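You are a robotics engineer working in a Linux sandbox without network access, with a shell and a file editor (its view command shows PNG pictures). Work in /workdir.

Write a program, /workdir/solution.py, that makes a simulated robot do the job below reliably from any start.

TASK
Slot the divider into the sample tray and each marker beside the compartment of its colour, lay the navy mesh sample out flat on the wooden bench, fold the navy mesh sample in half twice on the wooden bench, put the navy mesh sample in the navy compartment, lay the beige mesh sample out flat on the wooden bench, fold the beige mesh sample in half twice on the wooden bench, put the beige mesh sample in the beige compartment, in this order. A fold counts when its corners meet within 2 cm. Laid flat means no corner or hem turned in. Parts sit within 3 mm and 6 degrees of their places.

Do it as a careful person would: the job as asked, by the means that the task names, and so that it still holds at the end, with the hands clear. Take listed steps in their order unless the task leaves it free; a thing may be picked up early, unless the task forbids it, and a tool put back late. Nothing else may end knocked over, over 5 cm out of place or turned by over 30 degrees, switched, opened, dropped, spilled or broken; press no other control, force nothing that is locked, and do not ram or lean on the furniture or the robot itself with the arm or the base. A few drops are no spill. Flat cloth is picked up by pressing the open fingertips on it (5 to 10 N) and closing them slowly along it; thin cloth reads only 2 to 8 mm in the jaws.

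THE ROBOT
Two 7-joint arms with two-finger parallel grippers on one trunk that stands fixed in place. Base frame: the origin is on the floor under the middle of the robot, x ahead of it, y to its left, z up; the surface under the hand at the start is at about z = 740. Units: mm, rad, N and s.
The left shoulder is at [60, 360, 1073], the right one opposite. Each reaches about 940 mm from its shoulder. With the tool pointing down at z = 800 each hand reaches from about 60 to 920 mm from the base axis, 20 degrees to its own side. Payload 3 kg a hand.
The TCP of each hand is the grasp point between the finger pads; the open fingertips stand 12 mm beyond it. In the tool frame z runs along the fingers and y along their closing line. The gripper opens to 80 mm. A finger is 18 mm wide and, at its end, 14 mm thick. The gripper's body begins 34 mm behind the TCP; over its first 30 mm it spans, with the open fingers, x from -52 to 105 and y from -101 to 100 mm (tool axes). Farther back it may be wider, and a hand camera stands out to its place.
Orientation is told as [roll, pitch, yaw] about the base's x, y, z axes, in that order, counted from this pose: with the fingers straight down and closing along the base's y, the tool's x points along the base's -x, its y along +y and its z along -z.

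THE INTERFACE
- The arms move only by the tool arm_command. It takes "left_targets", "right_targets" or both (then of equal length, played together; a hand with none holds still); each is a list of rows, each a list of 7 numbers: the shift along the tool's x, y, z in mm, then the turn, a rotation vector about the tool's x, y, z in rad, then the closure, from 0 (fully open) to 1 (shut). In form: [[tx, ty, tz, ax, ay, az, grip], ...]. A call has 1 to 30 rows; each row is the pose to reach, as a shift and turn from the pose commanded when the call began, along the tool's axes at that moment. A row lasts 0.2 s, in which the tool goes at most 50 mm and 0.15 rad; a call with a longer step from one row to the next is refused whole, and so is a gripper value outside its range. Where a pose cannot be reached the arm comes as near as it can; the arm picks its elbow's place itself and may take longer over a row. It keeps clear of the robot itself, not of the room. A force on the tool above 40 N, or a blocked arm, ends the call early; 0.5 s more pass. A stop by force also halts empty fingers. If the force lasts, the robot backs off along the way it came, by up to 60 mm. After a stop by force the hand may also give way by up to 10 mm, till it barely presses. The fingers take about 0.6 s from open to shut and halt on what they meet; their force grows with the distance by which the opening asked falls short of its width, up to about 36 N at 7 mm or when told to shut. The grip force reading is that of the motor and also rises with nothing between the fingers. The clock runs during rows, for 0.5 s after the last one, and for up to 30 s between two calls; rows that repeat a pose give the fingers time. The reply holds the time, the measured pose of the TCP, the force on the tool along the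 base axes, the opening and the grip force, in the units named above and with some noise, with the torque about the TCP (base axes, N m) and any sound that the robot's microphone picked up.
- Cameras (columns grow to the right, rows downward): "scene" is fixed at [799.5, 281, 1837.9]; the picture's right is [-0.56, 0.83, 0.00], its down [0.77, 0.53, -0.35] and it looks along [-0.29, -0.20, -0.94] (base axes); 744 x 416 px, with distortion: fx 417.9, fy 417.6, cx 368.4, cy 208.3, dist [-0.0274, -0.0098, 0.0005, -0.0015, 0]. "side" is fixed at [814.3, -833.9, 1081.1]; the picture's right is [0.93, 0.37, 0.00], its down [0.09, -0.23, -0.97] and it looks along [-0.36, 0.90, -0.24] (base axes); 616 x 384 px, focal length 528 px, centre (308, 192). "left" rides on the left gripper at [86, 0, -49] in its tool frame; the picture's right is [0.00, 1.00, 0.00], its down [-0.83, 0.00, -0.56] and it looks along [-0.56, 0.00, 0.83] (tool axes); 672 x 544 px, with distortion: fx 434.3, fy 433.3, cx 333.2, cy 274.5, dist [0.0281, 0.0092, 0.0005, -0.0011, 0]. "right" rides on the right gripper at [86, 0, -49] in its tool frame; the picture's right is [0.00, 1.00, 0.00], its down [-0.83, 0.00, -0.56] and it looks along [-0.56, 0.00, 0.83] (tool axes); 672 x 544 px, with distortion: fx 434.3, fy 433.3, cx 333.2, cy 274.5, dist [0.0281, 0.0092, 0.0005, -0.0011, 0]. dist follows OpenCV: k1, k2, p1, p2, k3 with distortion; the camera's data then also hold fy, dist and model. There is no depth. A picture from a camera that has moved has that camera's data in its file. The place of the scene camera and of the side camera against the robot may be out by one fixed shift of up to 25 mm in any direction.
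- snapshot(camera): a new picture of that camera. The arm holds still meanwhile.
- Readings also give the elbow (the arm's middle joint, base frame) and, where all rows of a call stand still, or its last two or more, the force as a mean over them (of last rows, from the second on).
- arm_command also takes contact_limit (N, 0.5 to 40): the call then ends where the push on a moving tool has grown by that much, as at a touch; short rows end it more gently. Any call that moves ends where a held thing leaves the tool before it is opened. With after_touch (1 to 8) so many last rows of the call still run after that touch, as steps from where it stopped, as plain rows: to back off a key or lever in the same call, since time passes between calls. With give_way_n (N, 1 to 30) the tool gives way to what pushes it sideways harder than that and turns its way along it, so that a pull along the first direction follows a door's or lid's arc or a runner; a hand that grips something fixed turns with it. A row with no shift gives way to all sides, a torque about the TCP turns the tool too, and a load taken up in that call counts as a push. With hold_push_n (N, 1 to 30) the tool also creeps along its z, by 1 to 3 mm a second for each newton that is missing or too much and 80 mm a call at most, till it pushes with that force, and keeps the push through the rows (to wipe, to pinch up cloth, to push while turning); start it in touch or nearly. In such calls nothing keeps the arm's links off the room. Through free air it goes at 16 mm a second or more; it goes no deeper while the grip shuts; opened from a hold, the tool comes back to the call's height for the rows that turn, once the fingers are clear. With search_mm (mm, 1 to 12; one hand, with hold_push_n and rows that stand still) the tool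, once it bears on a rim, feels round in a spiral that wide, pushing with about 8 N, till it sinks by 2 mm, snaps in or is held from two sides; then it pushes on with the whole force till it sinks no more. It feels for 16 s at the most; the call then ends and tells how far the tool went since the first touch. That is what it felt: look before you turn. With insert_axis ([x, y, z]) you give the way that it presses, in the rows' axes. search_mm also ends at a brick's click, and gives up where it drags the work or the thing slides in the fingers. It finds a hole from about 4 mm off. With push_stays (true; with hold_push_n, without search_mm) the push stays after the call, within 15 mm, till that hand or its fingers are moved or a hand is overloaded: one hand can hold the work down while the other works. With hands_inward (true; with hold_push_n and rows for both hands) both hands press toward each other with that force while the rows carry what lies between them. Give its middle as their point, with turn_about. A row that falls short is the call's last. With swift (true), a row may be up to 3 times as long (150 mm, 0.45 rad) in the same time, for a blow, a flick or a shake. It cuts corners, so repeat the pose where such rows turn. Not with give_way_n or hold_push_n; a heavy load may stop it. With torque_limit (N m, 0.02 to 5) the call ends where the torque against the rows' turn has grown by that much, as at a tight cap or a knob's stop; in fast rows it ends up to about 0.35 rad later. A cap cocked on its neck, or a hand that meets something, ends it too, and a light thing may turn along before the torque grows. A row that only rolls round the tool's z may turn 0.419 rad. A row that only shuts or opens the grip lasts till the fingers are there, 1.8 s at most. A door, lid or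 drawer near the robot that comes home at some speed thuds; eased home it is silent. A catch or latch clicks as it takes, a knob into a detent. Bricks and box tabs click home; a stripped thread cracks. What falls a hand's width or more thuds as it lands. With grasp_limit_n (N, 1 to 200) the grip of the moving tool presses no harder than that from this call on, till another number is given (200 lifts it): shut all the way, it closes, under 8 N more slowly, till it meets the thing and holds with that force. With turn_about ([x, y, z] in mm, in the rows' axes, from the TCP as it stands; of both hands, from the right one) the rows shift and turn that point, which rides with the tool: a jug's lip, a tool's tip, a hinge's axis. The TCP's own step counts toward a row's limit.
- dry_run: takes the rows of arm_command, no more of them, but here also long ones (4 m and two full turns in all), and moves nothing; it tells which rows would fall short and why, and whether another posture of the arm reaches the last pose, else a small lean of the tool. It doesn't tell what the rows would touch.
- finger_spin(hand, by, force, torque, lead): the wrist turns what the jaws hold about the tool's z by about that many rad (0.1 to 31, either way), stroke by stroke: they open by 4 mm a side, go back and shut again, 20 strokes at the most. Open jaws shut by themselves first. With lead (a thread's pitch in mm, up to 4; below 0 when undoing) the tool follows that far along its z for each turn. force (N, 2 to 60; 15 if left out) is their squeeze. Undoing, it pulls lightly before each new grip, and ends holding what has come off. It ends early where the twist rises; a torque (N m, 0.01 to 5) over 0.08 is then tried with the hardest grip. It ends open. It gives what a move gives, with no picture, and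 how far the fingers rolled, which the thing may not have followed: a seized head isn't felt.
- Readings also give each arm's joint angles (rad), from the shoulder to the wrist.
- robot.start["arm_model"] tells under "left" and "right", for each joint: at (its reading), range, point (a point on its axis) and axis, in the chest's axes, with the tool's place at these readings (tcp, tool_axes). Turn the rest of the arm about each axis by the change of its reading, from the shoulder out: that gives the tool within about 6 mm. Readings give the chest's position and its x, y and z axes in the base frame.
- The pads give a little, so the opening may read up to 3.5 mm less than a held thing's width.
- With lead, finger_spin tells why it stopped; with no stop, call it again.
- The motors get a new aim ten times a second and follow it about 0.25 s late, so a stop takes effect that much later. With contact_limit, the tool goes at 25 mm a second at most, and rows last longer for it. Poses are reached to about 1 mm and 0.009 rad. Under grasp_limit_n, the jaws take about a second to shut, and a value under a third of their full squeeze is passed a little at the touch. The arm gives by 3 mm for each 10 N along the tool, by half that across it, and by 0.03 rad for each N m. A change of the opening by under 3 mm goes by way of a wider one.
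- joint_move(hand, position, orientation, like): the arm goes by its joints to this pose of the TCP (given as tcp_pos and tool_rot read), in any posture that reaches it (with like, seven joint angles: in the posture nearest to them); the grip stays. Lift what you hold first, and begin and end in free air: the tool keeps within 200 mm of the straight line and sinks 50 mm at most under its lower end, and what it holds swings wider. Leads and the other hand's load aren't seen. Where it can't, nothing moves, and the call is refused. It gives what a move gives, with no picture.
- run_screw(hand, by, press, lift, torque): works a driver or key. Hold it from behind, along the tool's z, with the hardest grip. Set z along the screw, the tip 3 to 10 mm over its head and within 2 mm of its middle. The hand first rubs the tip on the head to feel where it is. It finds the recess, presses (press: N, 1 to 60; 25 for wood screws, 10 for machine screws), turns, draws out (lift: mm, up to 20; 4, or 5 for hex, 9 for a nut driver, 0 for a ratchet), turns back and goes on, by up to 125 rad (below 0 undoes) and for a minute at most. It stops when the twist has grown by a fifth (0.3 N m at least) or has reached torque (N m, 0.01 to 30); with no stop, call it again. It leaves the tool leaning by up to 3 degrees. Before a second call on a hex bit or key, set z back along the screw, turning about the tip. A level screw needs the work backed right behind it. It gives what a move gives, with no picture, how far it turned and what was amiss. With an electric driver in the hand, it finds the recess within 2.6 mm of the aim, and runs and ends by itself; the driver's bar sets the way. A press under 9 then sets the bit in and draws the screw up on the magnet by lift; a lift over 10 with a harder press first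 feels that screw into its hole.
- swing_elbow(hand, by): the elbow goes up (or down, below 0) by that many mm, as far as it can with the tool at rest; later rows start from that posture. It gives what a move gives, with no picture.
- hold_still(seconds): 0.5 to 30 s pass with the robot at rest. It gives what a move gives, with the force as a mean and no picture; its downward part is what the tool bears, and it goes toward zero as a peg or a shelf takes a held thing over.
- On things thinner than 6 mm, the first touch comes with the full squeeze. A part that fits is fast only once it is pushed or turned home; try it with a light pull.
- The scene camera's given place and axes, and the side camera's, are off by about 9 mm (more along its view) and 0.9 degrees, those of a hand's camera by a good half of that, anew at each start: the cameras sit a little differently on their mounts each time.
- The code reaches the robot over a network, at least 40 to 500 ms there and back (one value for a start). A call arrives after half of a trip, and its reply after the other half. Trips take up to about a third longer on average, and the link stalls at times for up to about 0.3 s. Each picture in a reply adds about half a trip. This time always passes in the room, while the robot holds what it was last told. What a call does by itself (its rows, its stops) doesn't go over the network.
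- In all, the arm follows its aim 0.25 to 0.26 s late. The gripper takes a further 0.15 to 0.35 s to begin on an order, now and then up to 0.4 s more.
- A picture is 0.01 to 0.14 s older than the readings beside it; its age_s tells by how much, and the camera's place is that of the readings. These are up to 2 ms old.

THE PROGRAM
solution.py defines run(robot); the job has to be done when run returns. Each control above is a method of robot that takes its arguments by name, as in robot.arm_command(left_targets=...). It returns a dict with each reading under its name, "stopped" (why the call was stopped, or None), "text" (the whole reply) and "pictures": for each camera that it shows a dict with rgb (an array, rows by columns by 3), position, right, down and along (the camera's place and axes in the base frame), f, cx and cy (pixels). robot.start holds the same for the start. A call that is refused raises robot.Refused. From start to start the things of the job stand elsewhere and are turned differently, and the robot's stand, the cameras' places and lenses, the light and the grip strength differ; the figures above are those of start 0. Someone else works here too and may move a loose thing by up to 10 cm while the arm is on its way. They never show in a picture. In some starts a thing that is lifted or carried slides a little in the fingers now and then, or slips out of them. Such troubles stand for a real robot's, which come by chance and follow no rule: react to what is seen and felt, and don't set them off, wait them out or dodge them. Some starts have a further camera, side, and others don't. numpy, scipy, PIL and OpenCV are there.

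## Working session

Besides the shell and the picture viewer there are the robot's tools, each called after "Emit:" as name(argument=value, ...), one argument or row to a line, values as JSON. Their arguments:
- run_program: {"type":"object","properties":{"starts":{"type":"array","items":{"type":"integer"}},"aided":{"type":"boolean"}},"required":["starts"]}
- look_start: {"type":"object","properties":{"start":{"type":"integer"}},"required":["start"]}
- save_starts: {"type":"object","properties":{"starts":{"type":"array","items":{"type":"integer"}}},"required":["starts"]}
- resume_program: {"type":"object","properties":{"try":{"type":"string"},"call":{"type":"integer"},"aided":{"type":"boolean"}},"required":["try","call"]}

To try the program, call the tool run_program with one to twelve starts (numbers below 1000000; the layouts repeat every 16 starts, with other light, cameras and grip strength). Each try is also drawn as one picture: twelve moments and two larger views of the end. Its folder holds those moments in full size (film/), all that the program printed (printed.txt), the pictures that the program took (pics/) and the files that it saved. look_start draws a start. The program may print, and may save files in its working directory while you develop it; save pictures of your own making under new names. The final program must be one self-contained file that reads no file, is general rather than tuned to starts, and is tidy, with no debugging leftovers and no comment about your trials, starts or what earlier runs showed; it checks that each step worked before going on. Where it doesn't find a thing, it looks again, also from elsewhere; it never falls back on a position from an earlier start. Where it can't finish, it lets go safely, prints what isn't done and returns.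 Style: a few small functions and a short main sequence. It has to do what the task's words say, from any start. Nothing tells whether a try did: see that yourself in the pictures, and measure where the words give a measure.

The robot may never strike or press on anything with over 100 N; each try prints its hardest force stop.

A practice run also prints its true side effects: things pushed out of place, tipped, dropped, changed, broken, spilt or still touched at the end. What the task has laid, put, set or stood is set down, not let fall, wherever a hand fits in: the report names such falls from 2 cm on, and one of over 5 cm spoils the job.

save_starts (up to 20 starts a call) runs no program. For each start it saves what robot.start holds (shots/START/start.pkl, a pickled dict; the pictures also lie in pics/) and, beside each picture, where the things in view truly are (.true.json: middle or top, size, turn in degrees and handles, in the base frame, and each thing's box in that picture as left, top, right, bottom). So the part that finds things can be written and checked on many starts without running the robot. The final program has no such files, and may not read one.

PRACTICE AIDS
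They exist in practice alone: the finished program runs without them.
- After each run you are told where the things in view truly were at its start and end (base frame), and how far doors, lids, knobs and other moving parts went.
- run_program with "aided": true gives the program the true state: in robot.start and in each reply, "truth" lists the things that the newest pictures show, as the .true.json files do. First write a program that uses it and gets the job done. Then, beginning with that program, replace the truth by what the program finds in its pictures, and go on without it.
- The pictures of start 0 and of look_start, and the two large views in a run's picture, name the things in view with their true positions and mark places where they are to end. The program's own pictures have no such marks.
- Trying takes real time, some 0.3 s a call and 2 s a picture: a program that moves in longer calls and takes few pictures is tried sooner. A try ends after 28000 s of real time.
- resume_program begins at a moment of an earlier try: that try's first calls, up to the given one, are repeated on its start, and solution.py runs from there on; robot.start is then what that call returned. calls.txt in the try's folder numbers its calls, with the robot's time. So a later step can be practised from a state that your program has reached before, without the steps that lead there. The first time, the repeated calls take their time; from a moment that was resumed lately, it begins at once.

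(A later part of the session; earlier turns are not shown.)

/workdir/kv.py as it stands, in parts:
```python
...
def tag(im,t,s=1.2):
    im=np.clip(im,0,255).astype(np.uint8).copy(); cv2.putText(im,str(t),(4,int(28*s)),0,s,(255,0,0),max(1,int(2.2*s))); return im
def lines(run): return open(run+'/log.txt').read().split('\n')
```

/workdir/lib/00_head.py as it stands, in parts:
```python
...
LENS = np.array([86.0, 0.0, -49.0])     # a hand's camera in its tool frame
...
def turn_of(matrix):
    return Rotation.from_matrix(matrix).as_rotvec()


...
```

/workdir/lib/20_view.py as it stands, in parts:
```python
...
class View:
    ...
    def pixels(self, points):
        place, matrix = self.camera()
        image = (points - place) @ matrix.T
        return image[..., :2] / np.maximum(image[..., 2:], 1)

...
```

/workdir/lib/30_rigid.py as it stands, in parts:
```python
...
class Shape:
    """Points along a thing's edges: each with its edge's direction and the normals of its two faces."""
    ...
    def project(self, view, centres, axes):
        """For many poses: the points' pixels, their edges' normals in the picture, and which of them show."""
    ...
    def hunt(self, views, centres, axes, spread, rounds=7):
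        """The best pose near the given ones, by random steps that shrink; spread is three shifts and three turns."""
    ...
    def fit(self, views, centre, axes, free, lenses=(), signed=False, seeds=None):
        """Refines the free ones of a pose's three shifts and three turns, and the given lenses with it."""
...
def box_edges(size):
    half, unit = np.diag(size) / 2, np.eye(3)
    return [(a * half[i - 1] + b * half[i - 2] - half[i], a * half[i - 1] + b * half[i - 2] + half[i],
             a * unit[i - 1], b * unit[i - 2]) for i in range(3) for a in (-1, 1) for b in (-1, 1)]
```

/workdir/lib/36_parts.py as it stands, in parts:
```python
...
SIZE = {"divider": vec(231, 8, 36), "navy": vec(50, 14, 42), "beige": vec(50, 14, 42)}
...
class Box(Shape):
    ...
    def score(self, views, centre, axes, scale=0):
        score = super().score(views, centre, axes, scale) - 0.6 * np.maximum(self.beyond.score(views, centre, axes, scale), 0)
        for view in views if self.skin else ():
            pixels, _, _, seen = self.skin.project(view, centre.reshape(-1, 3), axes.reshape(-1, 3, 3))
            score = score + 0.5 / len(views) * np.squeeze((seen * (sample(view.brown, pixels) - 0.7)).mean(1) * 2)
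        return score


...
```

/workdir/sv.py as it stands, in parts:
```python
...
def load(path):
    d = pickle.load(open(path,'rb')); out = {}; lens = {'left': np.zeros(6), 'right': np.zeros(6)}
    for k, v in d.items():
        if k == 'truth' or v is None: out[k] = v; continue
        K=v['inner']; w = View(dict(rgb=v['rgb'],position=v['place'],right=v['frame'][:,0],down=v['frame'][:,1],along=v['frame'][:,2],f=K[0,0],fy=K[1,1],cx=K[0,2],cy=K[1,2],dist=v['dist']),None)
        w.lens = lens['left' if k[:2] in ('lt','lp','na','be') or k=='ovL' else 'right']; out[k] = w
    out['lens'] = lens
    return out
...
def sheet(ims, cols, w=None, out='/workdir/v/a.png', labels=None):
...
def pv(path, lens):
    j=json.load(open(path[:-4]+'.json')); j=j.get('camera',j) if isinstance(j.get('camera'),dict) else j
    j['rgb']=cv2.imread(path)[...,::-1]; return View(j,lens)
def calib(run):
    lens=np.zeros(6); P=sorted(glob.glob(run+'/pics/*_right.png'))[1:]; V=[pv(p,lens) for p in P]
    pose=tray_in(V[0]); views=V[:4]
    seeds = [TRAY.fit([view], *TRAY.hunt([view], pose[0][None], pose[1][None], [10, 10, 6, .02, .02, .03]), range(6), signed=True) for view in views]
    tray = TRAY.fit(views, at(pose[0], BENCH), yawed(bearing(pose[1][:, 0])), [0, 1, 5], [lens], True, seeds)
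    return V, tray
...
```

```bash
cd /workdir; cat sm.sh kv.py ms.py; ls runs | tail -15; ls runs/033_start12 | head -40; ls runs/033_start12/pics | head -50; grep -v "^  #" runs/033_start12/log.txt | head -50
```

```text
#!/bin/bash
# sm.sh run [pattern]: short logs of a run
date; for d in /workdir/runs/$1_*; do echo "== $(basename $d)"; grep -v "^  #" $d/log.txt | grep -E "${2:-.}" | sed 's/\.0\b//g' | cut -c1-${3:-130}; done
exec(open('/workdir/sv.py').read())
def kv(p):
    v=pickle.load(open(p,'rb')); K=v['inner']
    return View(dict(rgb=v['rgb'],position=v['place'],right=v['frame'][:,0],down=v['frame'][:,1],along=v['frame'][:,2],f=K[0,0],fy=K[1,1],cx=K[0,2],cy=K[1,2]),v['lens'])
import re, os
def hm(m,lo,span): return cv2.applyColorMap((np.clip((m.height-lo)/span,0,1)*255).astype(np.uint8),cv2.COLORMAP_TURBO)[...,::-1]
def gam(v): r=v.rgb; return 255*(r/255)**(0.6 if np.median(r[150:350,250:420])<110 else 1.3)
def crop(p,box=(90,390,130,530),size=(280,210)):
    if not os.path.exists(p): return np.zeros((size[1],size[0],3))
    return cv2.resize(gam(kv(p))[box[0]:box[1],box[2]:box[3]],size,interpolation=cv2.INTER_AREA)
def smp(pre,c,reach,z):
    V=[kv(f'{pre}_{k}.pkl') for k in range(3)]
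    return Sample(V,c,V[0].on_plane(V[0].inner[:2,2]-[0,55],z)[0],reach,z)
import glob
def pic(run,L,i,g=0.65):
    n=sum(' snap ' in l for l in L[:i]); fs=sorted((f for f in glob.glob(f'{run}/pics/*.png') if not os.path.basename(f).startswith('000')),key=lambda f:int(os.path.basename(f).split('_')[0]))
    return 255*(cv2.imread(fs[n-1])[...,::-1]/255.)**g
def tag(im,t,s=1.2):
    im=np.clip(im,0,255).astype(np.uint8).copy(); cv2.putText(im,str(t),(4,int(28*s)),0,s,(255,0,0),max(1,int(2.2*s))); return im
def lines(run): return open(run+'/log.txt').read().split('\n')
import sys,cv2,numpy as np
# ms.py RUN cols width  start:n,n,n ...
run,cols,w=sys.argv[1],int(sys.argv[2]),int(sys.argv[3]); ims=[]
for a in sys.argv[4:]:
    s,ns=a.split(':')
    for n in ns.split(','):
        for k in (range(int(n.split('-')[0]),int(n.split('-')[-1])+1)):
            im=cv2.imread(f'/workdir/runs/{run}_start{s}/s{k:02d}.jpg')
            if im is None: continue
            im=cv2.resize(im[70:-130,50:-50],(w,w*460//560),interpolation=cv2.INTER_AREA); cv2.putText(im,f'{s}:{k}',(2,14),0,0.5,(0,0,255),2); ims.append(im)
ims+=[ims[0]*0]*(-len(ims)%cols)
cv2.imwrite('/workdir/v/a.png',np.vstack([np.hstack(ims[i:i+cols]) for i in range(0,len(ims),cols)]))
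031_start9
032_start2
032_start7
033_start0
033_start10
033_start12
033_start14
033_start15
033_start2
033_start3
033_start4
033_start5
033_start6
033_start7
033_start9
calls.txt
film
film.png
log.txt
pics
printed.txt
s01.jpg
s01_0.pkl
s01_1.pkl
s01_2.pkl
s02.jpg
s02_0.pkl
s02_1.pkl
s02_2.pkl
s03.jpg
s03_0.pkl
s03_1.pkl
s03_2.pkl
s04.jpg
s04_0.pkl
s04_1.pkl
s04_2.pkl
s05.jpg
s05_0.pkl
s05_1.pkl
s05_2.pkl
s06.jpg
s06_0.pkl
s06_1.pkl
s06_2.pkl
s07.jpg
s07_0.pkl
s07_1.pkl
s07_2.pkl
s08.jpg
s08_0.pkl
s08_1.pkl
s08_2.pkl
s09.jpg
s09_0.pkl
000_left.json
000_left.png
000_right.json
000_right.png
000_scene.json
000_scene.png
000_side.json
000_side.png
005_right.json
005_right.png
008_right.json
008_right.png
012_right.json
012_right.png
016_right.json
016_right.png
021_left.json
021_left.png
026_right.json
026_right.png
030_right.json
030_right.png
034_right.json
034_right.png
040_right.json
040_right.png
052_right.json
052_right.png
080_right.json
080_right.png
084_right.json
084_right.png
087_right.json
087_right.png
092_right.json
092_right.png
104_right.json
104_right.png
124_right.json
124_right.png
128_right.json
128_right.png
131_right.json
131_right.png
136_right.json
136_right.png
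147_right.json
147_right.png
167_right.json
167_right.png
tray_in 0.85
tray [652.94, -348.79, 740.0] -0.107 [0.85, 0.85, 0.84, 0.85]
left lens [0.5, 0.08, -0.44, 2.38, 0.11, -1.02] 0.79
divider [0.95, 0.67, 0.0, 0.0]
found divider [865.32, -22.08, 765.88] [-0.0, 0.0, 1.0]
navy [1.04, 1.04, 0.46, 0.45]
found navy [813.34, -88.81, 770.9] [-0.0, -0.0, 1.0]
beige [0.55, 0.49, 0.49, 0.46]
plan divider [-45.0, 0.0, 13.0] [0.19, 0.0, -0.98] 0.262
last look 0.811 [0.3, 0.83, -1.1]
weight 0.26
tray_near 0.82 [0.15, -0.47, 0.0]
left to go divider {} [1.08, -0.54, 4.8]
left to go divider {'search_mm': 4} [3.48, -0.84, -2.2]
pressed divider 0.1 794.1 740.0
pressed divider 0.1 794.1 740.0
navy [1.06, 0.39, 0.0, 0.0]
found navy [819.33, -88.89, 770.69] [-0.0, 0.0, 1.0]
beige [0.84, 0.56, 0.48, 0.47]
found beige [774.05, 73.03, 760.76] [-0.0, -0.0, 1.0]
plan navy [0.0, 0.0, 12.0] [-0.19, 0.0, -0.98] 0.0
last look 0.872 [-0.67, 0.7, -0.68]
weight 0.27
tray_near 0.89 [-0.33, 2.21, 0.0]
left to go navy {} [-0.47, -0.85, 9.6]
left to go navy {'search_mm': 4} [0.33, -1.85, 0.4]
pressed navy 0.3 810.3 740.0
beige [0.8, 0.39, 0.35, 0.35]
found beige [774.02, 72.99, 760.23] [-0.0, -0.0, 1.0]
plan beige [0.0, 0.0, 12.0] [-0.19, 0.0, -0.98] -0.175
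last look 0.787 [1.59, -0.13, -0.53]
weight 0.18
tray_near 0.88 [1.08, 0.15, 0.0]
left to go beige {} [0.45, 0.42, 12.2]
left to go beige {'search_mm': 4} [-0.65, -1.78, -1.0]
pressed beige 0.2 810.2 740.0
rigid done 446.449
zone 363.65 55.41 0.0
P False corner
see s01 navy 55523 True [488.0, 351.0] 274 258 128.4 [120, 52] 
lay wide 0
still right 0.616
pinched [6.8, 4.4] [[531.0, 454.0, 758.0], [457.0, 226.0, 756.0]]
taut True 239.613 364.3
see s02 navy 74871 False [730.0, 84.0] 385 300 62.1 [120, 45, 88] 
see s03 navy 74068 True [730.0, 84.0] 384 299 62.0 [120, 92] 
lay hem -1
still left 0.623
still right 2.865
pinched [4.2, 6.3] [[676.0, 259.0, 755.0], [556.0, 38.0, 755.0]]
```

```bash
cd /workdir; python3 - <<'E'
exec(open('kv.py').read())
ims=[]
for f in ['052_right','080_right','104_right','147_right']:
    ims.append(tag(cv2.imread(f'runs/033_start12/pics/{f}.png')[...,::-1],f))
print(sorted(os.listdir('runs/033_start12/film')))
cv2.imwrite('v/a.png',np.vstack([np.hstack(ims[:2]),np.hstack(ims[2:])])[...,::-1])
E
sed -n 1,400p runs/033_start12/log.txt | grep -n "" | sed -n 45,85p | cut -c1-170
```

```text
['00_0s.png', '01_39s.png', '02_80s.png', '03_126s.png', '04_197s.png', '05_277s.png', '06_344s.png', '07_479s.png', '08_659s.png', '09_815s.png', '10_955s.png', '11_1093s.png']
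45:  #35 arm_c 3s t=68  r [862.7, -67.8, 795.2] f[0.3, -0.1, -0.2] w7.6
46:  #36 hold_ 3s t=70 
47:  #37 arm_c 3s t=72  r [863.3, -68.3, 838.1] f[0.9, -0.2, -0.6] w7.6
48:  #38 hold_ 2s t=73 
49:weight 0.26
50:  #39 arm_c 8s t=77  r [652.8, -362.3, 838.6] f[-1.0, 0.7, -1.3] w7.6
51:  #40 arm_c 1s t=78  r [654.0, -362.8, 851.6] f[-0.4, -0.4, 0.2] w7.6
52:  #41 snap right
53:tray_near 0.82 [0.15, -0.47, 0.0]
54:  #42 arm_c 2s t=80  r [652.0, -363.5, 851.3] f[1.1, 0.4, 0.3] w7.6
55:  #43 arm_c 3s t=81  r [651.6, -363.2, 817.6] f[0.0, 0.2, 0.1] w7.6
56:  #44 arm_c 2s t=82  r [652.9, -363.0, 806.5] f[0.4, 0.5, -0.4] w7.6
57:  #45 arm_c 3s t=84 stopped in row 4 (right hand): the force on the tool changed by as much as was asked; the commanded pose now lies on the row's line, as far along a
58:  #46 arm_c 5s t=87  r [653.7, -363.7, 781.8] f[-2.0, -0.1, 7.3] w7.6
59:left to go divider {} [1.08, -0.54, 4.8]
60:  #47 arm_c 24s t=99 stopped in row 10 (right hand): it sank and bears again, or is held from two sides; the commanded pose is now the measured one r [656.1, -364.0, 7
61:left to go divider {'search_mm': 4} [3.48, -0.84, -2.2]
62:  #48 arm_c 3s t=100  r [656.1, -364.0, 774.8] f[0.0, -1.3, -0.1] w19.6
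63:  #49 arm_c 2s t=102  r [654.1, -367.6, 848.1] f[-0.4, -0.2, 0.2] w19.6
64:  #50 arm_c 1s t=103  r [654.2, -367.6, 848.1] f[0.8, -0.6, 1.2] w1.2
65:  #51 arm_c 4s t=106  r [653.9, -232.8, 839.7] f[-0.1, -0.2, -0.3] w1.2
66:  #52 arm_c 2s t=107  r [652.0, -233.1, 821.0] f[0.2, 0.1, 0.4] w1.2
67:  #53 arm_c 3s t=110 stopped in row 7 (right hand): the force on the tool changed by as much as was asked; the commanded pose now lies on the row's line, as far along 
68:pressed divider 0.1 794.1 740.0
69:  #54 arm_c 2s t=111  r [651.2, -232.9, 838.9] f[-0.1, -0.8, -0.6] w1.2
70:  #55 arm_c 1s t=112  r [651.3, -232.8, 839.0] f[0.2, -0.3, 0.1] w1.2
71:  #56 arm_c 3s t=114  r [652.3, -402.2, 837.4] f[0.4, 0.9, 0.7] w1.2
72:  #57 arm_c 1s t=115  r [653.0, -403.2, 820.4] f[0.2, -0.9, -0.2] w1.2
73:  #58 arm_c 3s t=118 stopped in row 7 (right hand): the force on the tool changed by as much as was asked; the commanded pose now lies on the row's line, as far along 
74:pressed divider 0.1 794.1 740.0
75:  #59 arm_c 2s t=119  r [651.0, -404.1, 839.9] f[1.5, -0.1, -0.1] w1.2
76:  #60 arm_c 2s t=120  r [652.3, -403.0, 920.7] f[0.5, -0.2, 0.1] w1.2
77:  #61 joint 2s t=122  r [707.5, -120.6, 1095.5] f[-0.7, -0.6, -1.0] w1.2
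78:  #62 hold_ 1s t=124 
79:  #63 snap right
80:  #64 joint 3s t=126  r [779.2, -176.9, 1027.6] f[0.5, 0.0, -0.5] w1.2
81:  #65 hold_ 2s t=127 
82:  #66 snap right
83:  #67 joint 4s t=131  r [694.3, -38.3, 1056.7] f[-0.1, -0.4, 0.5] w1.2
84:  #68 hold_ 1s t=132 
85:  #69 snap right
```

View /workdir/v/a.png

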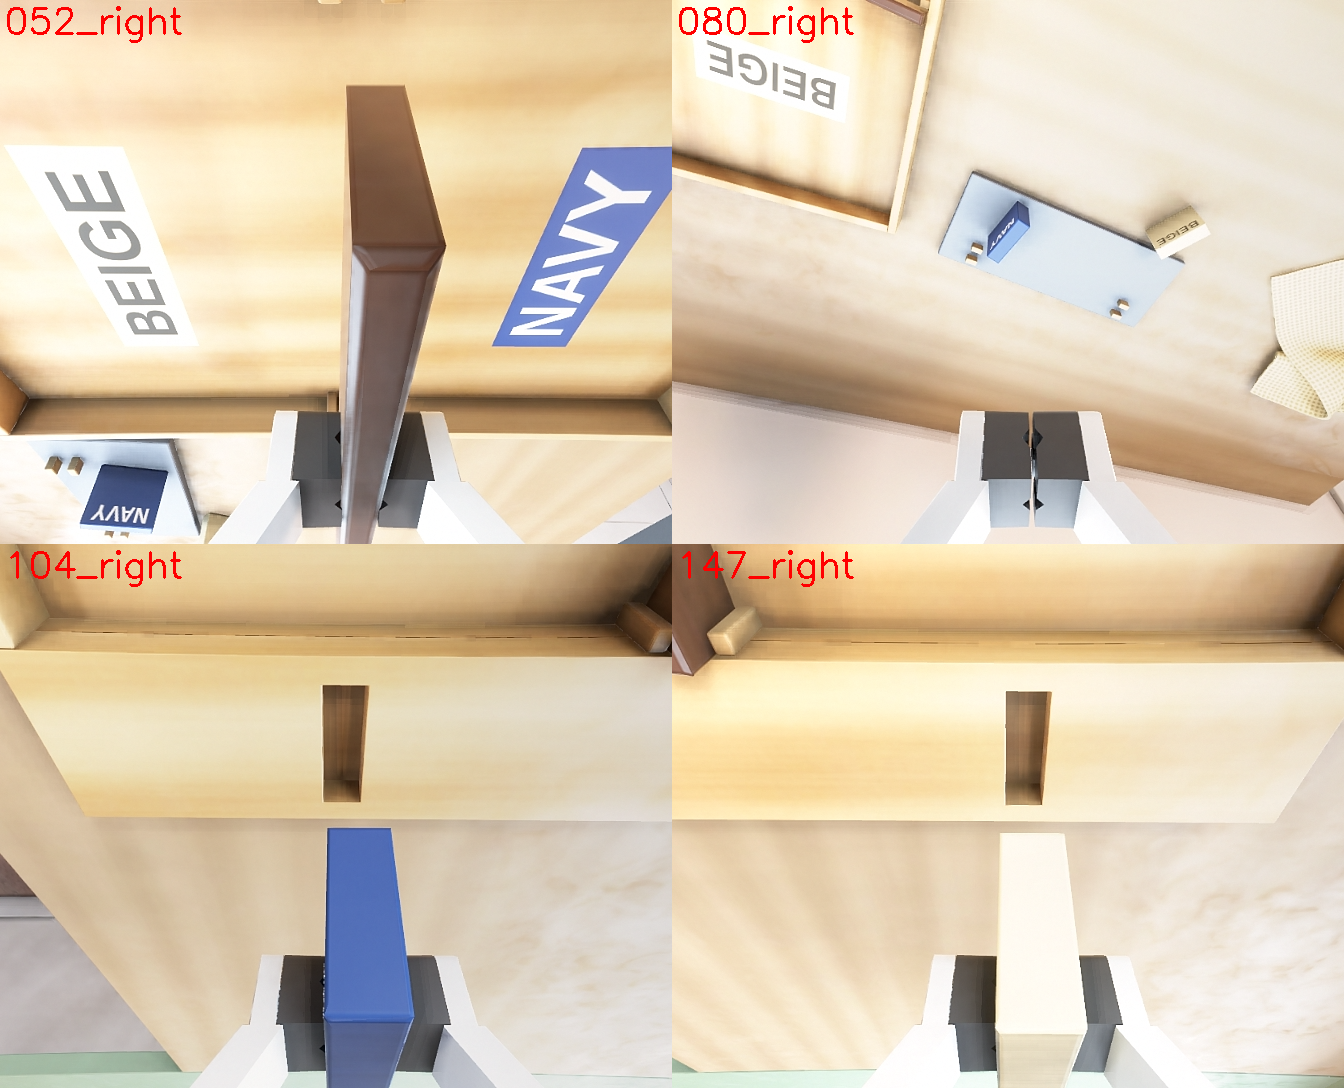

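```bash
cd /workdir; python3 - <<'E'
exec(open('kv.py').read())
ims=[]
for f in ['pics/084_right','pics/128_right','pics/167_right']:
    ims.append(tag(cv2.imread(f'runs/033_start12/{f}.png')[...,::-1],f))
im=cv2.imread('runs/033_start12/film/11_1093s.png')[...,::-1]; print(im.shape)
ims.append(cv2.resize(im,(672,544)))
cv2.imwrite('v/a.png',np.vstack([np.hstack(ims[:2]),np.hstack(ims[2:])])[...,::-1])
E
```

```text
(400, 640, 3)
```

View /workdir/v/a.png

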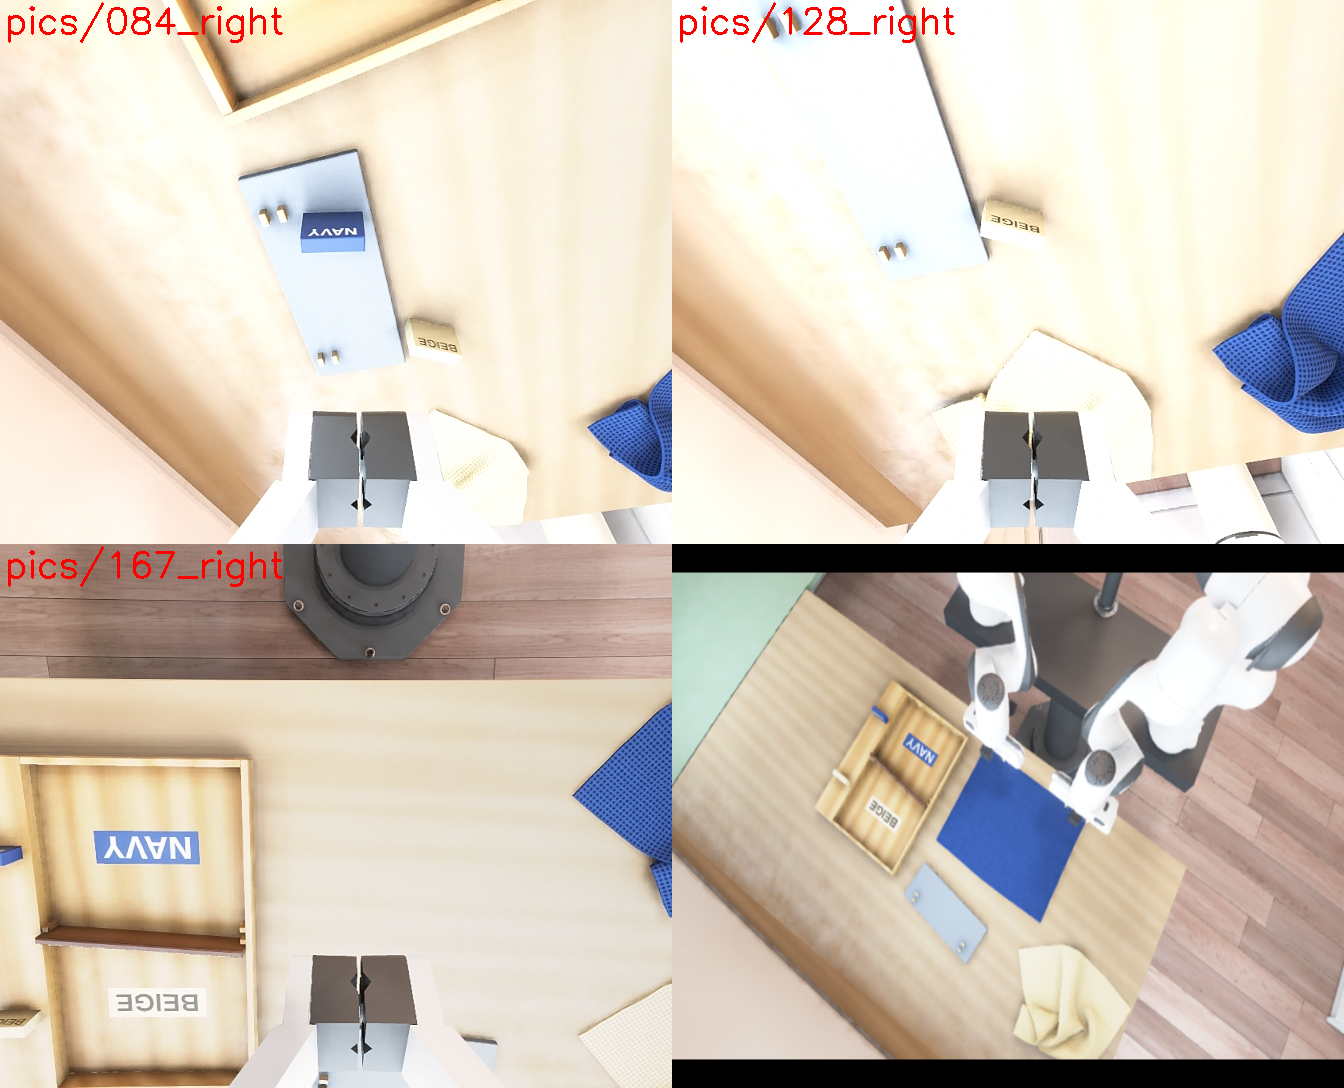

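```bash
cd /workdir; cat sv.py | head -30; cat runs/033_start12/pics/052_right.json; ./sm.sh 033 "^plan|left to go|pressed|rearrange" 80 | head -190 | awk '/^==/{printf "\n%s: ", $2; next} {gsub(/left to go /,"");gsub(/\{.search_mm.: 4\}/,"S"); gsub(/\{\}/,"P"); gsub(/, /,","); gsub(/ 740$/,""); printf "%s | ", $0}' | cut -c1-1100
```

```text
import pickle, glob, sys, numpy as np, cv2
src = ''.join(open(f).read() for f in sorted(glob.glob('/workdir/lib/[0-8]*.py')))
exec(src); log = lambda *a: None
def load(path):
    d = pickle.load(open(path,'rb')); out = {}; lens = {'left': np.zeros(6), 'right': np.zeros(6)}
    for k, v in d.items():
        if k == 'truth' or v is None: out[k] = v; continue
        K=v['inner']; w = View(dict(rgb=v['rgb'],position=v['place'],right=v['frame'][:,0],down=v['frame'][:,1],along=v['frame'][:,2],f=K[0,0],fy=K[1,1],cx=K[0,2],cy=K[1,2],dist=v['dist']),None)
        w.lens = lens['left' if k[:2] in ('lt','lp','na','be') or k=='ovL' else 'right']; out[k] = w
    out['lens'] = lens
    return out
SV = {int(p.split('start')[1].split('/')[0]): p for p in glob.glob('/workdir/runs/024_*/survey.pkl')}
def sheet(ims, cols, w=None, out='/workdir/v/a.png', labels=None):
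    ims = [np.clip(i,0,255).astype(np.uint8) for i in ims]
    ims = [cv2.cvtColor(i, cv2.COLOR_GRAY2RGB) if i.ndim==2 else i for i in ims]
    if w: ims = [cv2.resize(i,(w,int(i.shape[0]*w/i.shape[1])),interpolation=cv2.INTER_AREA if w<i.shape[1] else cv2.INTER_CUBIC) for i in ims]
    H = max(i.shape[0] for i in ims); W = max(i.shape[1] for i in ims); rows = -(-len(ims)//cols)
    S = np.zeros((rows*H, cols*W, 3), np.uint8)
    for k,i in enumerate(ims):
        y,x = k//cols*H, k%cols*W; S[y:y+i.shape[0], x:x+i.shape[1]] = i
        if labels: cv2.putText(S,str(labels[k]),(x+3,y+14),0,0.5,(255,0,0),1)
    cv2.imwrite(out, S[...,::-1])
def loadc(s):
    d=load(SV[s]); tray,lens=pickle.load(open('/workdir/calib.pkl','rb'))[s]
    for h in lens: d['lens'][h][:]=lens[h]
    d['tray']=tray
    return d
import json
def pv(path, lens):
    j=json.load(open(path[:-4]+'.json')); j=j.get('camera',j) if isinstance(j.get('camera'),dict) else j
{"position": [654.4, -455.5, 882.0], "right": [-1.0, 0.0017, 0.0021], "down": [0.0026, 0.7025, 0.7117], "along": [-0.0002, 0.7117, -0.7025], "f": 434.3, "cx": 333.2, "cy": 274.5, "fy": 433.3, "dist": [0.0281, 0.0092, 0.0005, -0.0011, 0], "model": "radial", "age_s": 0.062}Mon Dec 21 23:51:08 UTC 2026 | 
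033_start0: plan divider [-45,0,9] [0.37,0,-0.93] 0.087 | pressed divider 0.3 794.3 | pressed divider 0.4 794.4 | rearrange navy [0,7,0] [0,-1,0] 0 [0,1,-0] | rearrange navy [0,11,13] [0,-0.93,-0.37] 0 [0,0.16,0.99] | plan navy [0,0,12] [0,0,-1] 0 | navy P [0.53,-0.14,-1.6] | pressed navy 0.2 810.2 | plan beige [0,0,12] [0,0,-1] 0 | rearrange beige [0,11,13] [0,-0.93,-0.37] 0 [0,0.16,0.99] | rearrange beige [0,11,13] [0,-0.93,-0.37] 0 [0,0.16,0.99] | plan beige [0,0,12] [0,0,-1] 0 | beige P [0.62,0.06,-1.3] | pressed beige 0.3 810.3 | 
033_start10: plan divider [-45,0,9] [0,0,-1] 0 | divider P [1.08,0.18,-1.9] | pressed divider 0.4 794.4 | pressed divider 0.1 794.1 | plan navy [0,0,12] [0,0,-1] 0 | navy P [0.65,-0.19,7.2] | navy S [-2.35,-0.69,-0.6] | pressed navy 0.1 810.1 | plan beige [0,0,12] [0,0,-1] 0 | beige P [0.79,-1.1,-0.1] | pressed beige 0.2 810.2 | 
033_start12: plan divider [-45,0,13] [0.19,0,-0.98] 0.262 | divider P [1.08,-0.54,4.8] | divider S [3.48,-0.84,-2.2] | pressed divider 0.1 794.1 | pressed divider 0.1 794.1 | plan navy [0,0,12] [-0.19,0,-0.98] 0 | navy P [-0.47,-0.85,9.6] | navy S [0.33,-1.85,0.4] | pressed navy 0.3 810.3 | plan beige [0,0,12] [-0.19,0,-0.98] -0.175 | beige P [0.45,0.42,12.2] | beige S [-0.65,-1.78,-1] | pressed beige 0.2 810.2 | 
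033_start14: plan divider [-45,0,9] [0.19,0,-0.98] 0 | divider P [0.05,-0.33,22.9] | divider S [-0.55,1.07,16.6] | divider S [-2.65,-0.33,0.9] | pressed divider 0.3 794.3 | pressed divider 0.1 794.1 | plan navy [0,0,12] [0,0,-1] 0 | navy P [0.01,0,13.5] | navy S [-0.29,-1.7,0.3] | pressed navy 0.3 810.3 | plan beige [0,0,12] [0,0,-1] 0 | beige P [0.47,-0.25,12.2] | beige S [-0.83,0.75,-0.3] | pressed beige 0.3 810.3 | 
033_start15: plan divider [-60,0,9] [0,0,-1] 0 | divider P [1.75,0.53,21.7] | divider S [0.65,1.33,16.3] | divider S [-1.05,0.33,-0.7] | pressed divider 0.1 794.1 | pressed divider 0.3 794.3 | plan navy [0,0,12] [0,0,-1] 0 | navy P [-0.13,-0.26,6.4] | navy S [-4.33,8.04,-1.3] | pressed navy 0.1 810.1 | plan beige [0,0,12] [0.19,0,-0.98] 0 | pressed beige 0.2 810.2 | 
033_start2: plan divider [-45,0,9] [0,0,-1] 0 | divider P [0.63,0.2,16.3] | divider S [-1.07,2.6,-2.5] | pressed divider 0.2 794.2 | pressed divider 0.2 794.2 | plan navy [0,0,12] [0,0,-1] 0 | navy P [0.53,0.6,0.4] | pressed navy 0.2 810.2 | plan beige [0,0,12] [0,0,-1] 0 | pressed beige 0.2 810.2 | 
033_start3: plan divider [45,0,9] [0,0,-1] 0 | divider P [-0.23,-0.02,-1.6] | pressed divider 0.2 794.2 | pressed divider 0.1 794.1 | plan navy [0,0,12] [0,0,-1] 0 | navy P [0.31,-0.07,10.3] | navy S [-0.79,2.23,9.6] | navy S [-0.69,2.83,9.3] | navy P [-0.75,1.03,9.2] | navy S [-0.25,0.73,8.8] | navy S [0.15,0.83,8.7] | navy P [0.04,-0.2,22.4] | navy S [-3.66,-0.4,20.1] | navy S [-7.76,-0.3,12.6] | plan navy [0,0,12] [0,0,-1] 0 | rearrange navy [0,-7,-0] [0,1,0] 0 [0,-1,0] | rearrange navy [0,-7,-0] [0,1,0] 0 [-0,-1,0] | rearrange navy [0,-7,-0] [0,1,0] 0 [-0,-1,0] | rearrange navy [0,-7,-0] [0,1,0] 0 [-0,-1,-0] | rearrange navy [0,-7,-0] [0,1,0] 0 [-0,-1,-0] | rearrange navy [0,-7,-0] [0,1,0] 0 [0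,-1,0] | rearrange navy [0,-7,-0] [0,1,0] 0 [-0,-1,-0] | 
033_start4: plan divider [-45,0,9] [0,0,-1] 0.175 | divider P [0.32,1.07,15.9] | divider S [1.32,6.27,-0.8] | pressed divider 0.3 794.3 | pressed divider 0.3 794.3 | plan navy [0,0,12] [0,0,-1] 0 | navy P [0.33,0.39,12.9] | navy S [-0.77,0.99,0.7] | pressed navy 0.3 810.3 | plan beige [0,0,12] [0,0,-1] 0 | beige P [0.21,0.53,4.2] | beige S [-0.79,1.13,-0.8] | pressed beige 0.2 810.2 | 
033_start5: plan divider [-45,0,9] [0,0,-1] 0 | divider P [0.52,-0.18,0.5] | pressed divider 0.2 794.2 | pressed divider 0.3 794.3 | plan navy [0,0,12] [0,0,-1] 0 | navy P [0.75,-0.08,13.9] | navy S [0.15,2.02,1.3] | pressed navy 0.4 810.4 | plan beige [0,0,12] [0.19,0,-0.98] 0 | beige P [0.45,-0.16,1] | pressed beige 0.3 810.3 | 
033_start6: plan divider [-45,0,9] [0,0,-1] 0 | divider P [1.26,-0.68,4.7] | divider S [0.46,0.32,-1.3] | pressed divider 0.3 794.3 | pressed divider 0.3 794.3 | plan navy [0,0,12] [0,0,-1] 0 | rearrange navy [0,11,13] [0,-0.98,-0.19] 0 [0,1,0] | rearrange navy [0,11,13] [0,-0.93,-0.37] 0 [0,0.16,0.99] | plan navy [0,0,12] [0,0,-1] 0 | navy P [0.76,0.89,8.5] | navy S [1.26,1.09,0.7] | pressed navy 0.1 810.1 | plan beige [0,0,12] [0,0,-1] 0 | rearrange beige [0,-7,-0] [0,1,0] 0 [0,-1,-0] | rearrange beige [0,-11,13] [0,0.93,-0.37] 0 [0,-0.16,0.99] | rearrange beige [0,-11,13] [0,0.93,-0.37] 0 [0,-0.16,0.99] | rearrange beige [0,11,13] [0,-0.93,-0.37] 0 [0,0.16,0.99] | plan beige [0,0,12] [0,0,-1] 0 | beige P [0.64,1.07,0.8] | pressed beige 0.2 810.2 | 
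033_start7: plan divider [-45,0,9] [0.19,0,-0.98] 0 | divider P [-0.34,1.34,20.1] | divider S [-0.74,2.84,14.8] | divider S [-2.34,1.64,-1] | pressed divider 0.1 794.1 | pressed divider -0.1 793.9 | plan navy [0,0,12] [0,0,-1] 0 | navy P [-0.53,-0.32,12.6] | navy S [-1.53,0.08,0] | pressed navy 0.2 810.2 | plan beige [0,0,12] [0,0,-1] 0 | beige P [0.39,0.07,12.4] | beige S [2.69,2.57,-0.4] | pressed beige 0.3 810.3 | 
033_start9: plan divider [-45,0,9] [0.19,0,-0.98] 0 | plan divider [-60,0,9] [0,0,-1] 0 | divider P [-0.79,1.62,11.8] | divider S [-2.89,0.52,-0.7] | pressed divider 0.2 794.2 | pressed divider 0.3 794.3 | plan navy [0,0,12] [0,0,-1] 0 | navy P [0.13,0.41,13.7] | navy S [-0.87,-3.39,3.6] | pressed navy 9.8 819.8 | plan navy [0,0,12] [0,0,-1] 0 | rearrange navy [-16,-0,13] [0.54,0,-0.84] 0 [0,0,1] | plan navy [0,0,12] [0,0,-1] 0 | navy P [0.11,-0.17,13.4] | navy S [-0.49,-1.27,0.4] | pressed navy 0.1 810.1 | plan beige [0,0,12] [0,0,-1] 0 | beige P [-0.41,0.04,10.8] | beige S [-3.41,-1.26,1.8] | pressed beige 11 821 | pressed beige 11.4 821.4 | pressed beige 11.1 821.1 | pressed beige 11.3 821.3 | 
```

```bash
cd /workdir; sed -n 30,40p sv.py; cat > inh.py <<'E'
exec(open('kv.py').read())
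import ast
def picfile(run,L,i):
    n=sum(' snap ' in l for l in L[:i]); fs=sorted((f for f in glob.glob(f'{run}/pics/*.png') if not os.path.basename(f).startswith('000')),key=lambda f:int(os.path.basename(f).split('_')[0]))
    return fs[n-1]
def lens_of(run):
    for p in sorted(glob.glob(run+'/s*_0.pkl')):
        v=pickle.load(open(p,'rb'))
        L=lines(run); left=[l for l in L if l.startswith('left lens')][0]
        ll=np.array(ast.literal_eval(left[10:left.index(']')+1]))
        if abs(v['lens'][3:]-ll[3:]).max()>0.02: return v['lens']
    return np.zeros(6)
ims=[]
for run in sorted(glob.glob('runs/033_*')):
    L=lines(run); lens=lens_of(run); plan=None
    for i,l in enumerate(L):
        if l.startswith('plan '): plan=l
        if l.startswith('tray_near') and plan and L[i-2].split()[1]=='arm_c':
            name=plan.split()[1]; a=re.findall(r'\[.*?\]',plan); point,z=[np.array(ast.literal_eval(x)) for x in a]; z/=np.linalg.norm(z)
            x0=np.array([np.sign(point[0]) or 1,0,0.]); y=np.cross([0,0,-1.],x0); F=np.c_[np.cross(y,z),y,z]
            if name!='divider' and abs(z[0])>0.01: pass
            v=pv(picfile(run,L,i),lens)
            r,d,al=v.frame.T; A=np.c_[-0.5597*al-0.8287*d,r,0.8287*al-0.5597*d]; tcp=v.place-A@LENS
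            best=None
            for F_ in ([F] if name=='divider' else [F, F*[-1,-1,1]]):
                ax=A@F_.T
                if best is None or ax[2,2]>best[1][2,2]: best=(tcp-ax@point,ax)
            c,ax=best
            S=Shape(box_edges(SIZE[name]),4); v.shows=lambda p:(p[...,0]>3)&(p[...,0]<668)&(p[...,1]>3)&(p[...,1]<410)
            h=S.hunt([v],c[None],ax[None],[2,2,2,.03,.03,.03],8); f=S.fit([v],*h,range(6))
            print(run[9:],name,'lensok',lens.any(),'score',round(float(S.score([v],c,ax)),2),round(float(S.score([v],*f)),2),((f[0]-c)@ax).round(1),np.degrees(turn_of(ax.T@f[1])).round(1), [x[11:] for x in L[i:i+14] if x.startswith('left to')][:1])
            im=np.ascontiguousarray(v.rgb.astype(np.uint8))
            for pose,col in (((c,ax),(255,0,0)),(f,(0,255,0))):
                px,_,_,seen=S.project(v,pose[0][None],pose[1][None])
                for p in px[0][seen[0]]: cv2.circle(im,tuple(np.round(p).astype(int)),1,col,-1)
            ims.append(tag(im[40:,240:480],run[14:]+name[0],0.8))
pickle.dump(ims,open('/tmp/ims.pkl','wb'))
E
python3 inh.py | cut -c1-150
```

```text
    j=json.load(open(path[:-4]+'.json')); j=j.get('camera',j) if isinstance(j.get('camera'),dict) else j
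    j['rgb']=cv2.imread(path)[...,::-1]; return View(j,lens)
def calib(run):
    lens=np.zeros(6); P=sorted(glob.glob(run+'/pics/*_right.png'))[1:]; V=[pv(p,lens) for p in P]
    pose=tray_in(V[0]); views=V[:4]
    seeds = [TRAY.fit([view], *TRAY.hunt([view], pose[0][None], pose[1][None], [10, 10, 6, .02, .02, .03]), range(6), signed=True) for view in views]
    tray = TRAY.fit(views, at(pose[0], BENCH), yawed(bearing(pose[1][:, 0])), [0, 1, 5], [lens], True, seeds)
    return V, tray
def draw(m):
    t=m.tone; im=np.clip((280*np.exp(t)-12)/(1+np.exp(t)),0,255); im=np.clip((im-im[m.seen].mean())*1.3+140,0,255).astype(np.uint8); im[~m.seen]//=3
    P=lambda p:(int(round(p[1]-m.origin[1])),int(round(p[0]-m.origin[0])))
start0 divider lensok True score 0.13 0.16 [ 1.9  0.5 -1.1] [0.  0.3 0. ] []
start0 navy lensok True score 0.33 0.41 [ 1.  -0.   3.8] [-0.1 -0.1  0. ] ['navy {} [0.53, -0.14, -1.6]']
start0 beige lensok True score 0.32 0.38 [0.4 0.3 2.3] [ 0.1  0.4 -0.8] ['beige {} [0.62, 0.06, -1.3]']
start10 divider lensok True score 0.25 0.32 [-0.3  0.1  1.5] [0.  0.4 0.2] ['divider {} [1.08, 0.18, -1.9]']
start10 navy lensok True score 0.36 0.46 [-0.1 -0.1  3. ] [0.2 0.5 0.5] ['navy {} [0.65, -0.19, 7.2]']
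start10 beige lensok True score 0.37 0.49 [0.  0.  1.3] [0.  2.5 0.2] ['beige {} [0.79, -1.1, -0.1]']
start12 divider lensok True score 0.14 0.29 [-0.3  1.1 -0.8] [-0.   1.1  0.3] ['divider {} [1.08, -0.54, 4.8]']
start12 navy lensok True score 0.26 0.43 [ 0.6 -0.4  1.7] [-0.1  0.3  0. ] ['navy {} [-0.47, -0.85, 9.6]']
start12 beige lensok True score 0.04 0.39 [ 0.2 -0.8  2.8] [-0.3 -0.5  0.5] ['beige {} [0.45, 0.42, 12.2]']
start14 divider lensok True score 0.0 0.23 [ 0.4 -0.3 -2. ] [-0.1  0.3  0.2] ['divider {} [0.05, -0.33, 22.9]']
start14 navy lensok True score 0.36 0.41 [1.9 0.5 2. ] [-0.2  0.1  0.3] ['navy {} [0.01, 0.0, 13.5]']
start14 beige lensok True score 0.15 0.38 [0.1 0.4 3.2] [-0.1  0.4  0.5] ['beige {} [0.47, -0.25, 12.2]']
start15 divider lensok True score 0.15 0.24 [-2.5  0.1  0.3] [ 0.1 -0.   0.1] ['divider {} [1.75, 0.53, 21.7]']
start15 navy lensok True score 0.33 0.41 [-0.2 -0.   3.1] [0.  0.3 0.1] ['navy {} [-0.13, -0.26, 6.4]']
start15 beige lensok True score 0.31 0.45 [ 0.1 -0.2  4.7] [0.1 0.4 0.4] []
start2 divider lensok True score -0.03 0.3 [-2.1 -0.7 -2.6] [-0.1  0.3  0.8] ['divider {} [0.63, 0.2, 16.3]']
start2 navy lensok True score -0.05 0.42 [-0.5  1.4  4.8] [-0.  -0.2  0.5] ['navy {} [0.53, 0.6, 0.4]']
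start2 beige lensok True score -0.07 0.4 [-0.9  1.2  2.3] [ 0.1 -0.5  0.9] []
start3 divider lensok False score -0.03 0.3 [ 2.9 -1.5 -1.4] [ 0.1  1.5 -0.7] ['divider {} [-0.23, -0.02, -1.6]']
start3 navy lensok False score -0.05 0.64 [ 2.1 -2.1 -6.9] [-0.   2.5 -0.6] ['navy {} [0.31, -0.07, 10.3]']
start3 navy lensok False score -0.04 0.64 [ 2.1 -1.9 -5.6] [ 0.8  2.5 -0.6] ['navy {} [-0.75, 1.03, 9.2]']
start3 navy lensok False score -0.04 0.64 [ 1.9 -2.  -5.3] [-0.  3. -1.] ['navy {} [0.04, -0.2, 22.4]']
start4 divider lensok True score 0.13 0.32 [-3.3 -0.1 -4.9] [-1.4 -0.6 -0.1] ['divider {} [0.32, 1.07, 15.9]']
start4 navy lensok True score 0.27 0.43 [-2.2 -0.   2. ] [-0.1 -0.  -0.3] ['navy {} [0.33, 0.39, 12.9]']
start4 beige lensok True score 0.28 0.41 [-1.2 -0.   2.9] [ 0.1 -0.4 -0.3] ['beige {} [0.21, 0.53, 4.2]']
start5 divider lensok True score 0.16 0.33 [ 1.5 -0.1  0.3] [ 0.1 -0.3  0.3] ['divider {} [0.52, -0.18, 0.5]']
start5 navy lensok True score 0.29 0.46 [-1.3  0.1  2.2] [0.  0.8 0.8] ['navy {} [0.75, -0.08, 13.9]']
start5 beige lensok True score 0.33 0.62 [-0.   0.3  0.4] [0.1 1.6 0.6] ['beige {} [0.45, -0.16, 1.0]']
start6 divider lensok True score 0.2 0.3 [0.5 0.2 2.3] [ 0.1 -0.5  0.1] ['divider {} [1.26, -0.68, 4.7]']
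start6 navy lensok True score 0.33 0.42 [-0.9 -0.1  2.5] [ 0.  -0.1  0. ] ['navy {} [0.76, 0.89, 8.5]']
start6 beige lensok True score 0.26 0.39 [-1.2 -0.3  2.2] [0.  2.3 0.6] ['beige {} [0.64, 1.07, 0.8]']
start7 divider lensok False score -0.04 0.27 [-1.3 -4.1 -3.5] [-0.3 -0.1 -0.3] ['divider {} [-0.34, 1.34, 20.1]']
start7 navy lensok False score 0.04 0.47 [ 0.1  3.9 -1.1] [ 0.5  0.5 -0.3] ['navy {} [-0.53, -0.32, 12.6]']
start7 beige lensok False score 0.02 0.45 [-0.5  3.6 -0.1] [ 0.5 -1.9  0.2] ['beige {} [0.39, 0.07, 12.4]']
start9 divider lensok False score -0.03 0.3 [ 4.7 -2.7 -4.8] [-0.4 -2.3  0.5] ['divider {} [-0.79, 1.62, 11.8]']
start9 navy lensok False score -0.01 0.46 [-6.   2.9 -5.5] [0.2 0.4 1.1] ['navy {} [0.13, 0.41, 13.7]']
start9 navy lensok False score -0.03 0.46 [-4.1  2.8 -4.3] [0.6 0.3 1.7] []
start9 navy lensok False score -0.01 0.51 [-2.7  2.9 -5.7] [0.5 0.3 1.3] ['navy {} [0.11, -0.17, 13.4]']
start9 beige lensok False score 0.02 0.46 [-3.1  3.  -3.2] [ 0.6 -2.9  0.9] ['beige {} [-0.41, 0.04, 10.8]']
```

```bash
cd /workdir; cat > t1.py <<'E'
exec(open('kv.py').read())
V,tray=calib('runs/033_start10'); print(tray[0],len(V))
ims=[]
for k in (1,2,3,8):
  v=V[k]
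  for ye in (-85,147):
    p=tray[0]+tray[1]@[0,ye,20]; px=v.pixels(p)
    if not (30<px[0]<640 and 30<px[1]<510): continue
    s=6; M=np.array([[s,0,150-s*px[0]],[0,s,150-s*px[1]]]); im=cv2.warpAffine(v.rgb,M,(300,300),flags=cv2.INTER_CUBIC); im=np.clip(im,0,255).astype(np.uint8)
    sg=1 if ye<0 else -1
    for x0 in (-1,1):
      for z,col in ((24,(0,255,0)),(30,(255,0,0))):
        for x,y in ((4.3,0),(4.3,8),(10.3,8),(10.3,0)):
          q=v.pixels(tray[0]+tray[1]@[x0*x,ye+sg*y,z]); cv2.circle(im,tuple(np.round((q-px)*s+150).astype(int)),1,col,-1)
    ims.append(im)
sheet(ims,4)
E
python3 t1.py
```

```text
[ 552.02828895 -349.37706426  740.        ] 72
```

View /workdir/v/a.png

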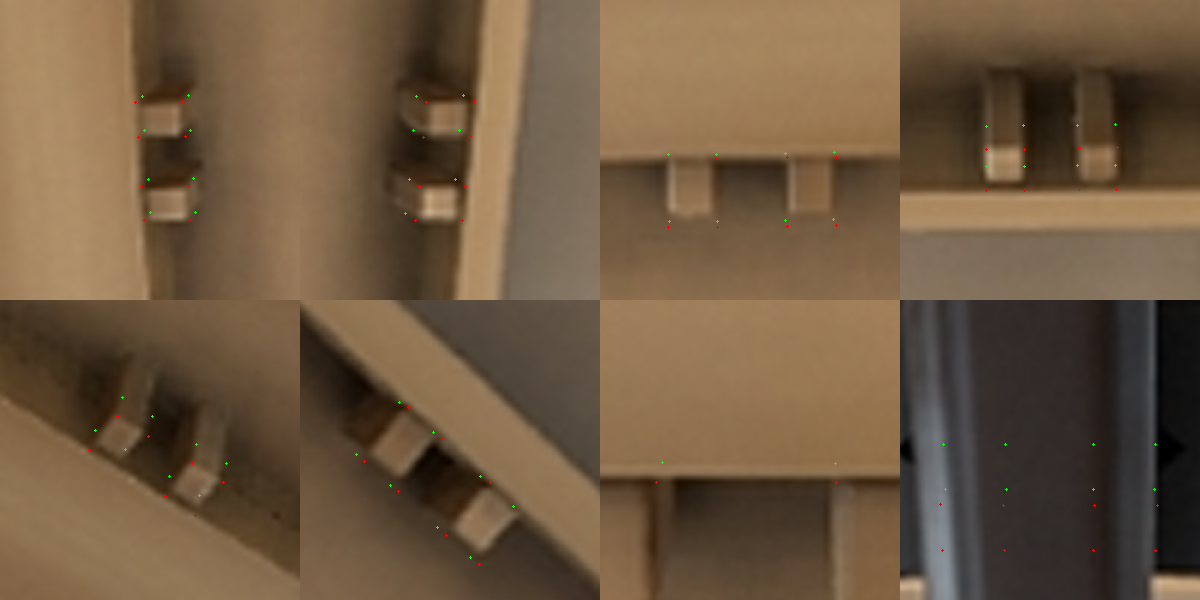

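```bash
cd /workdir; python3 - <<'E'
import cv2
im=cv2.imread('runs/033_start3/film.png'); print(im.shape)
h=im.shape[0]; cv2.imwrite('v/a.png', im[int(h*0.6):])
E
```

```text
(1000, 1280, 3)
```

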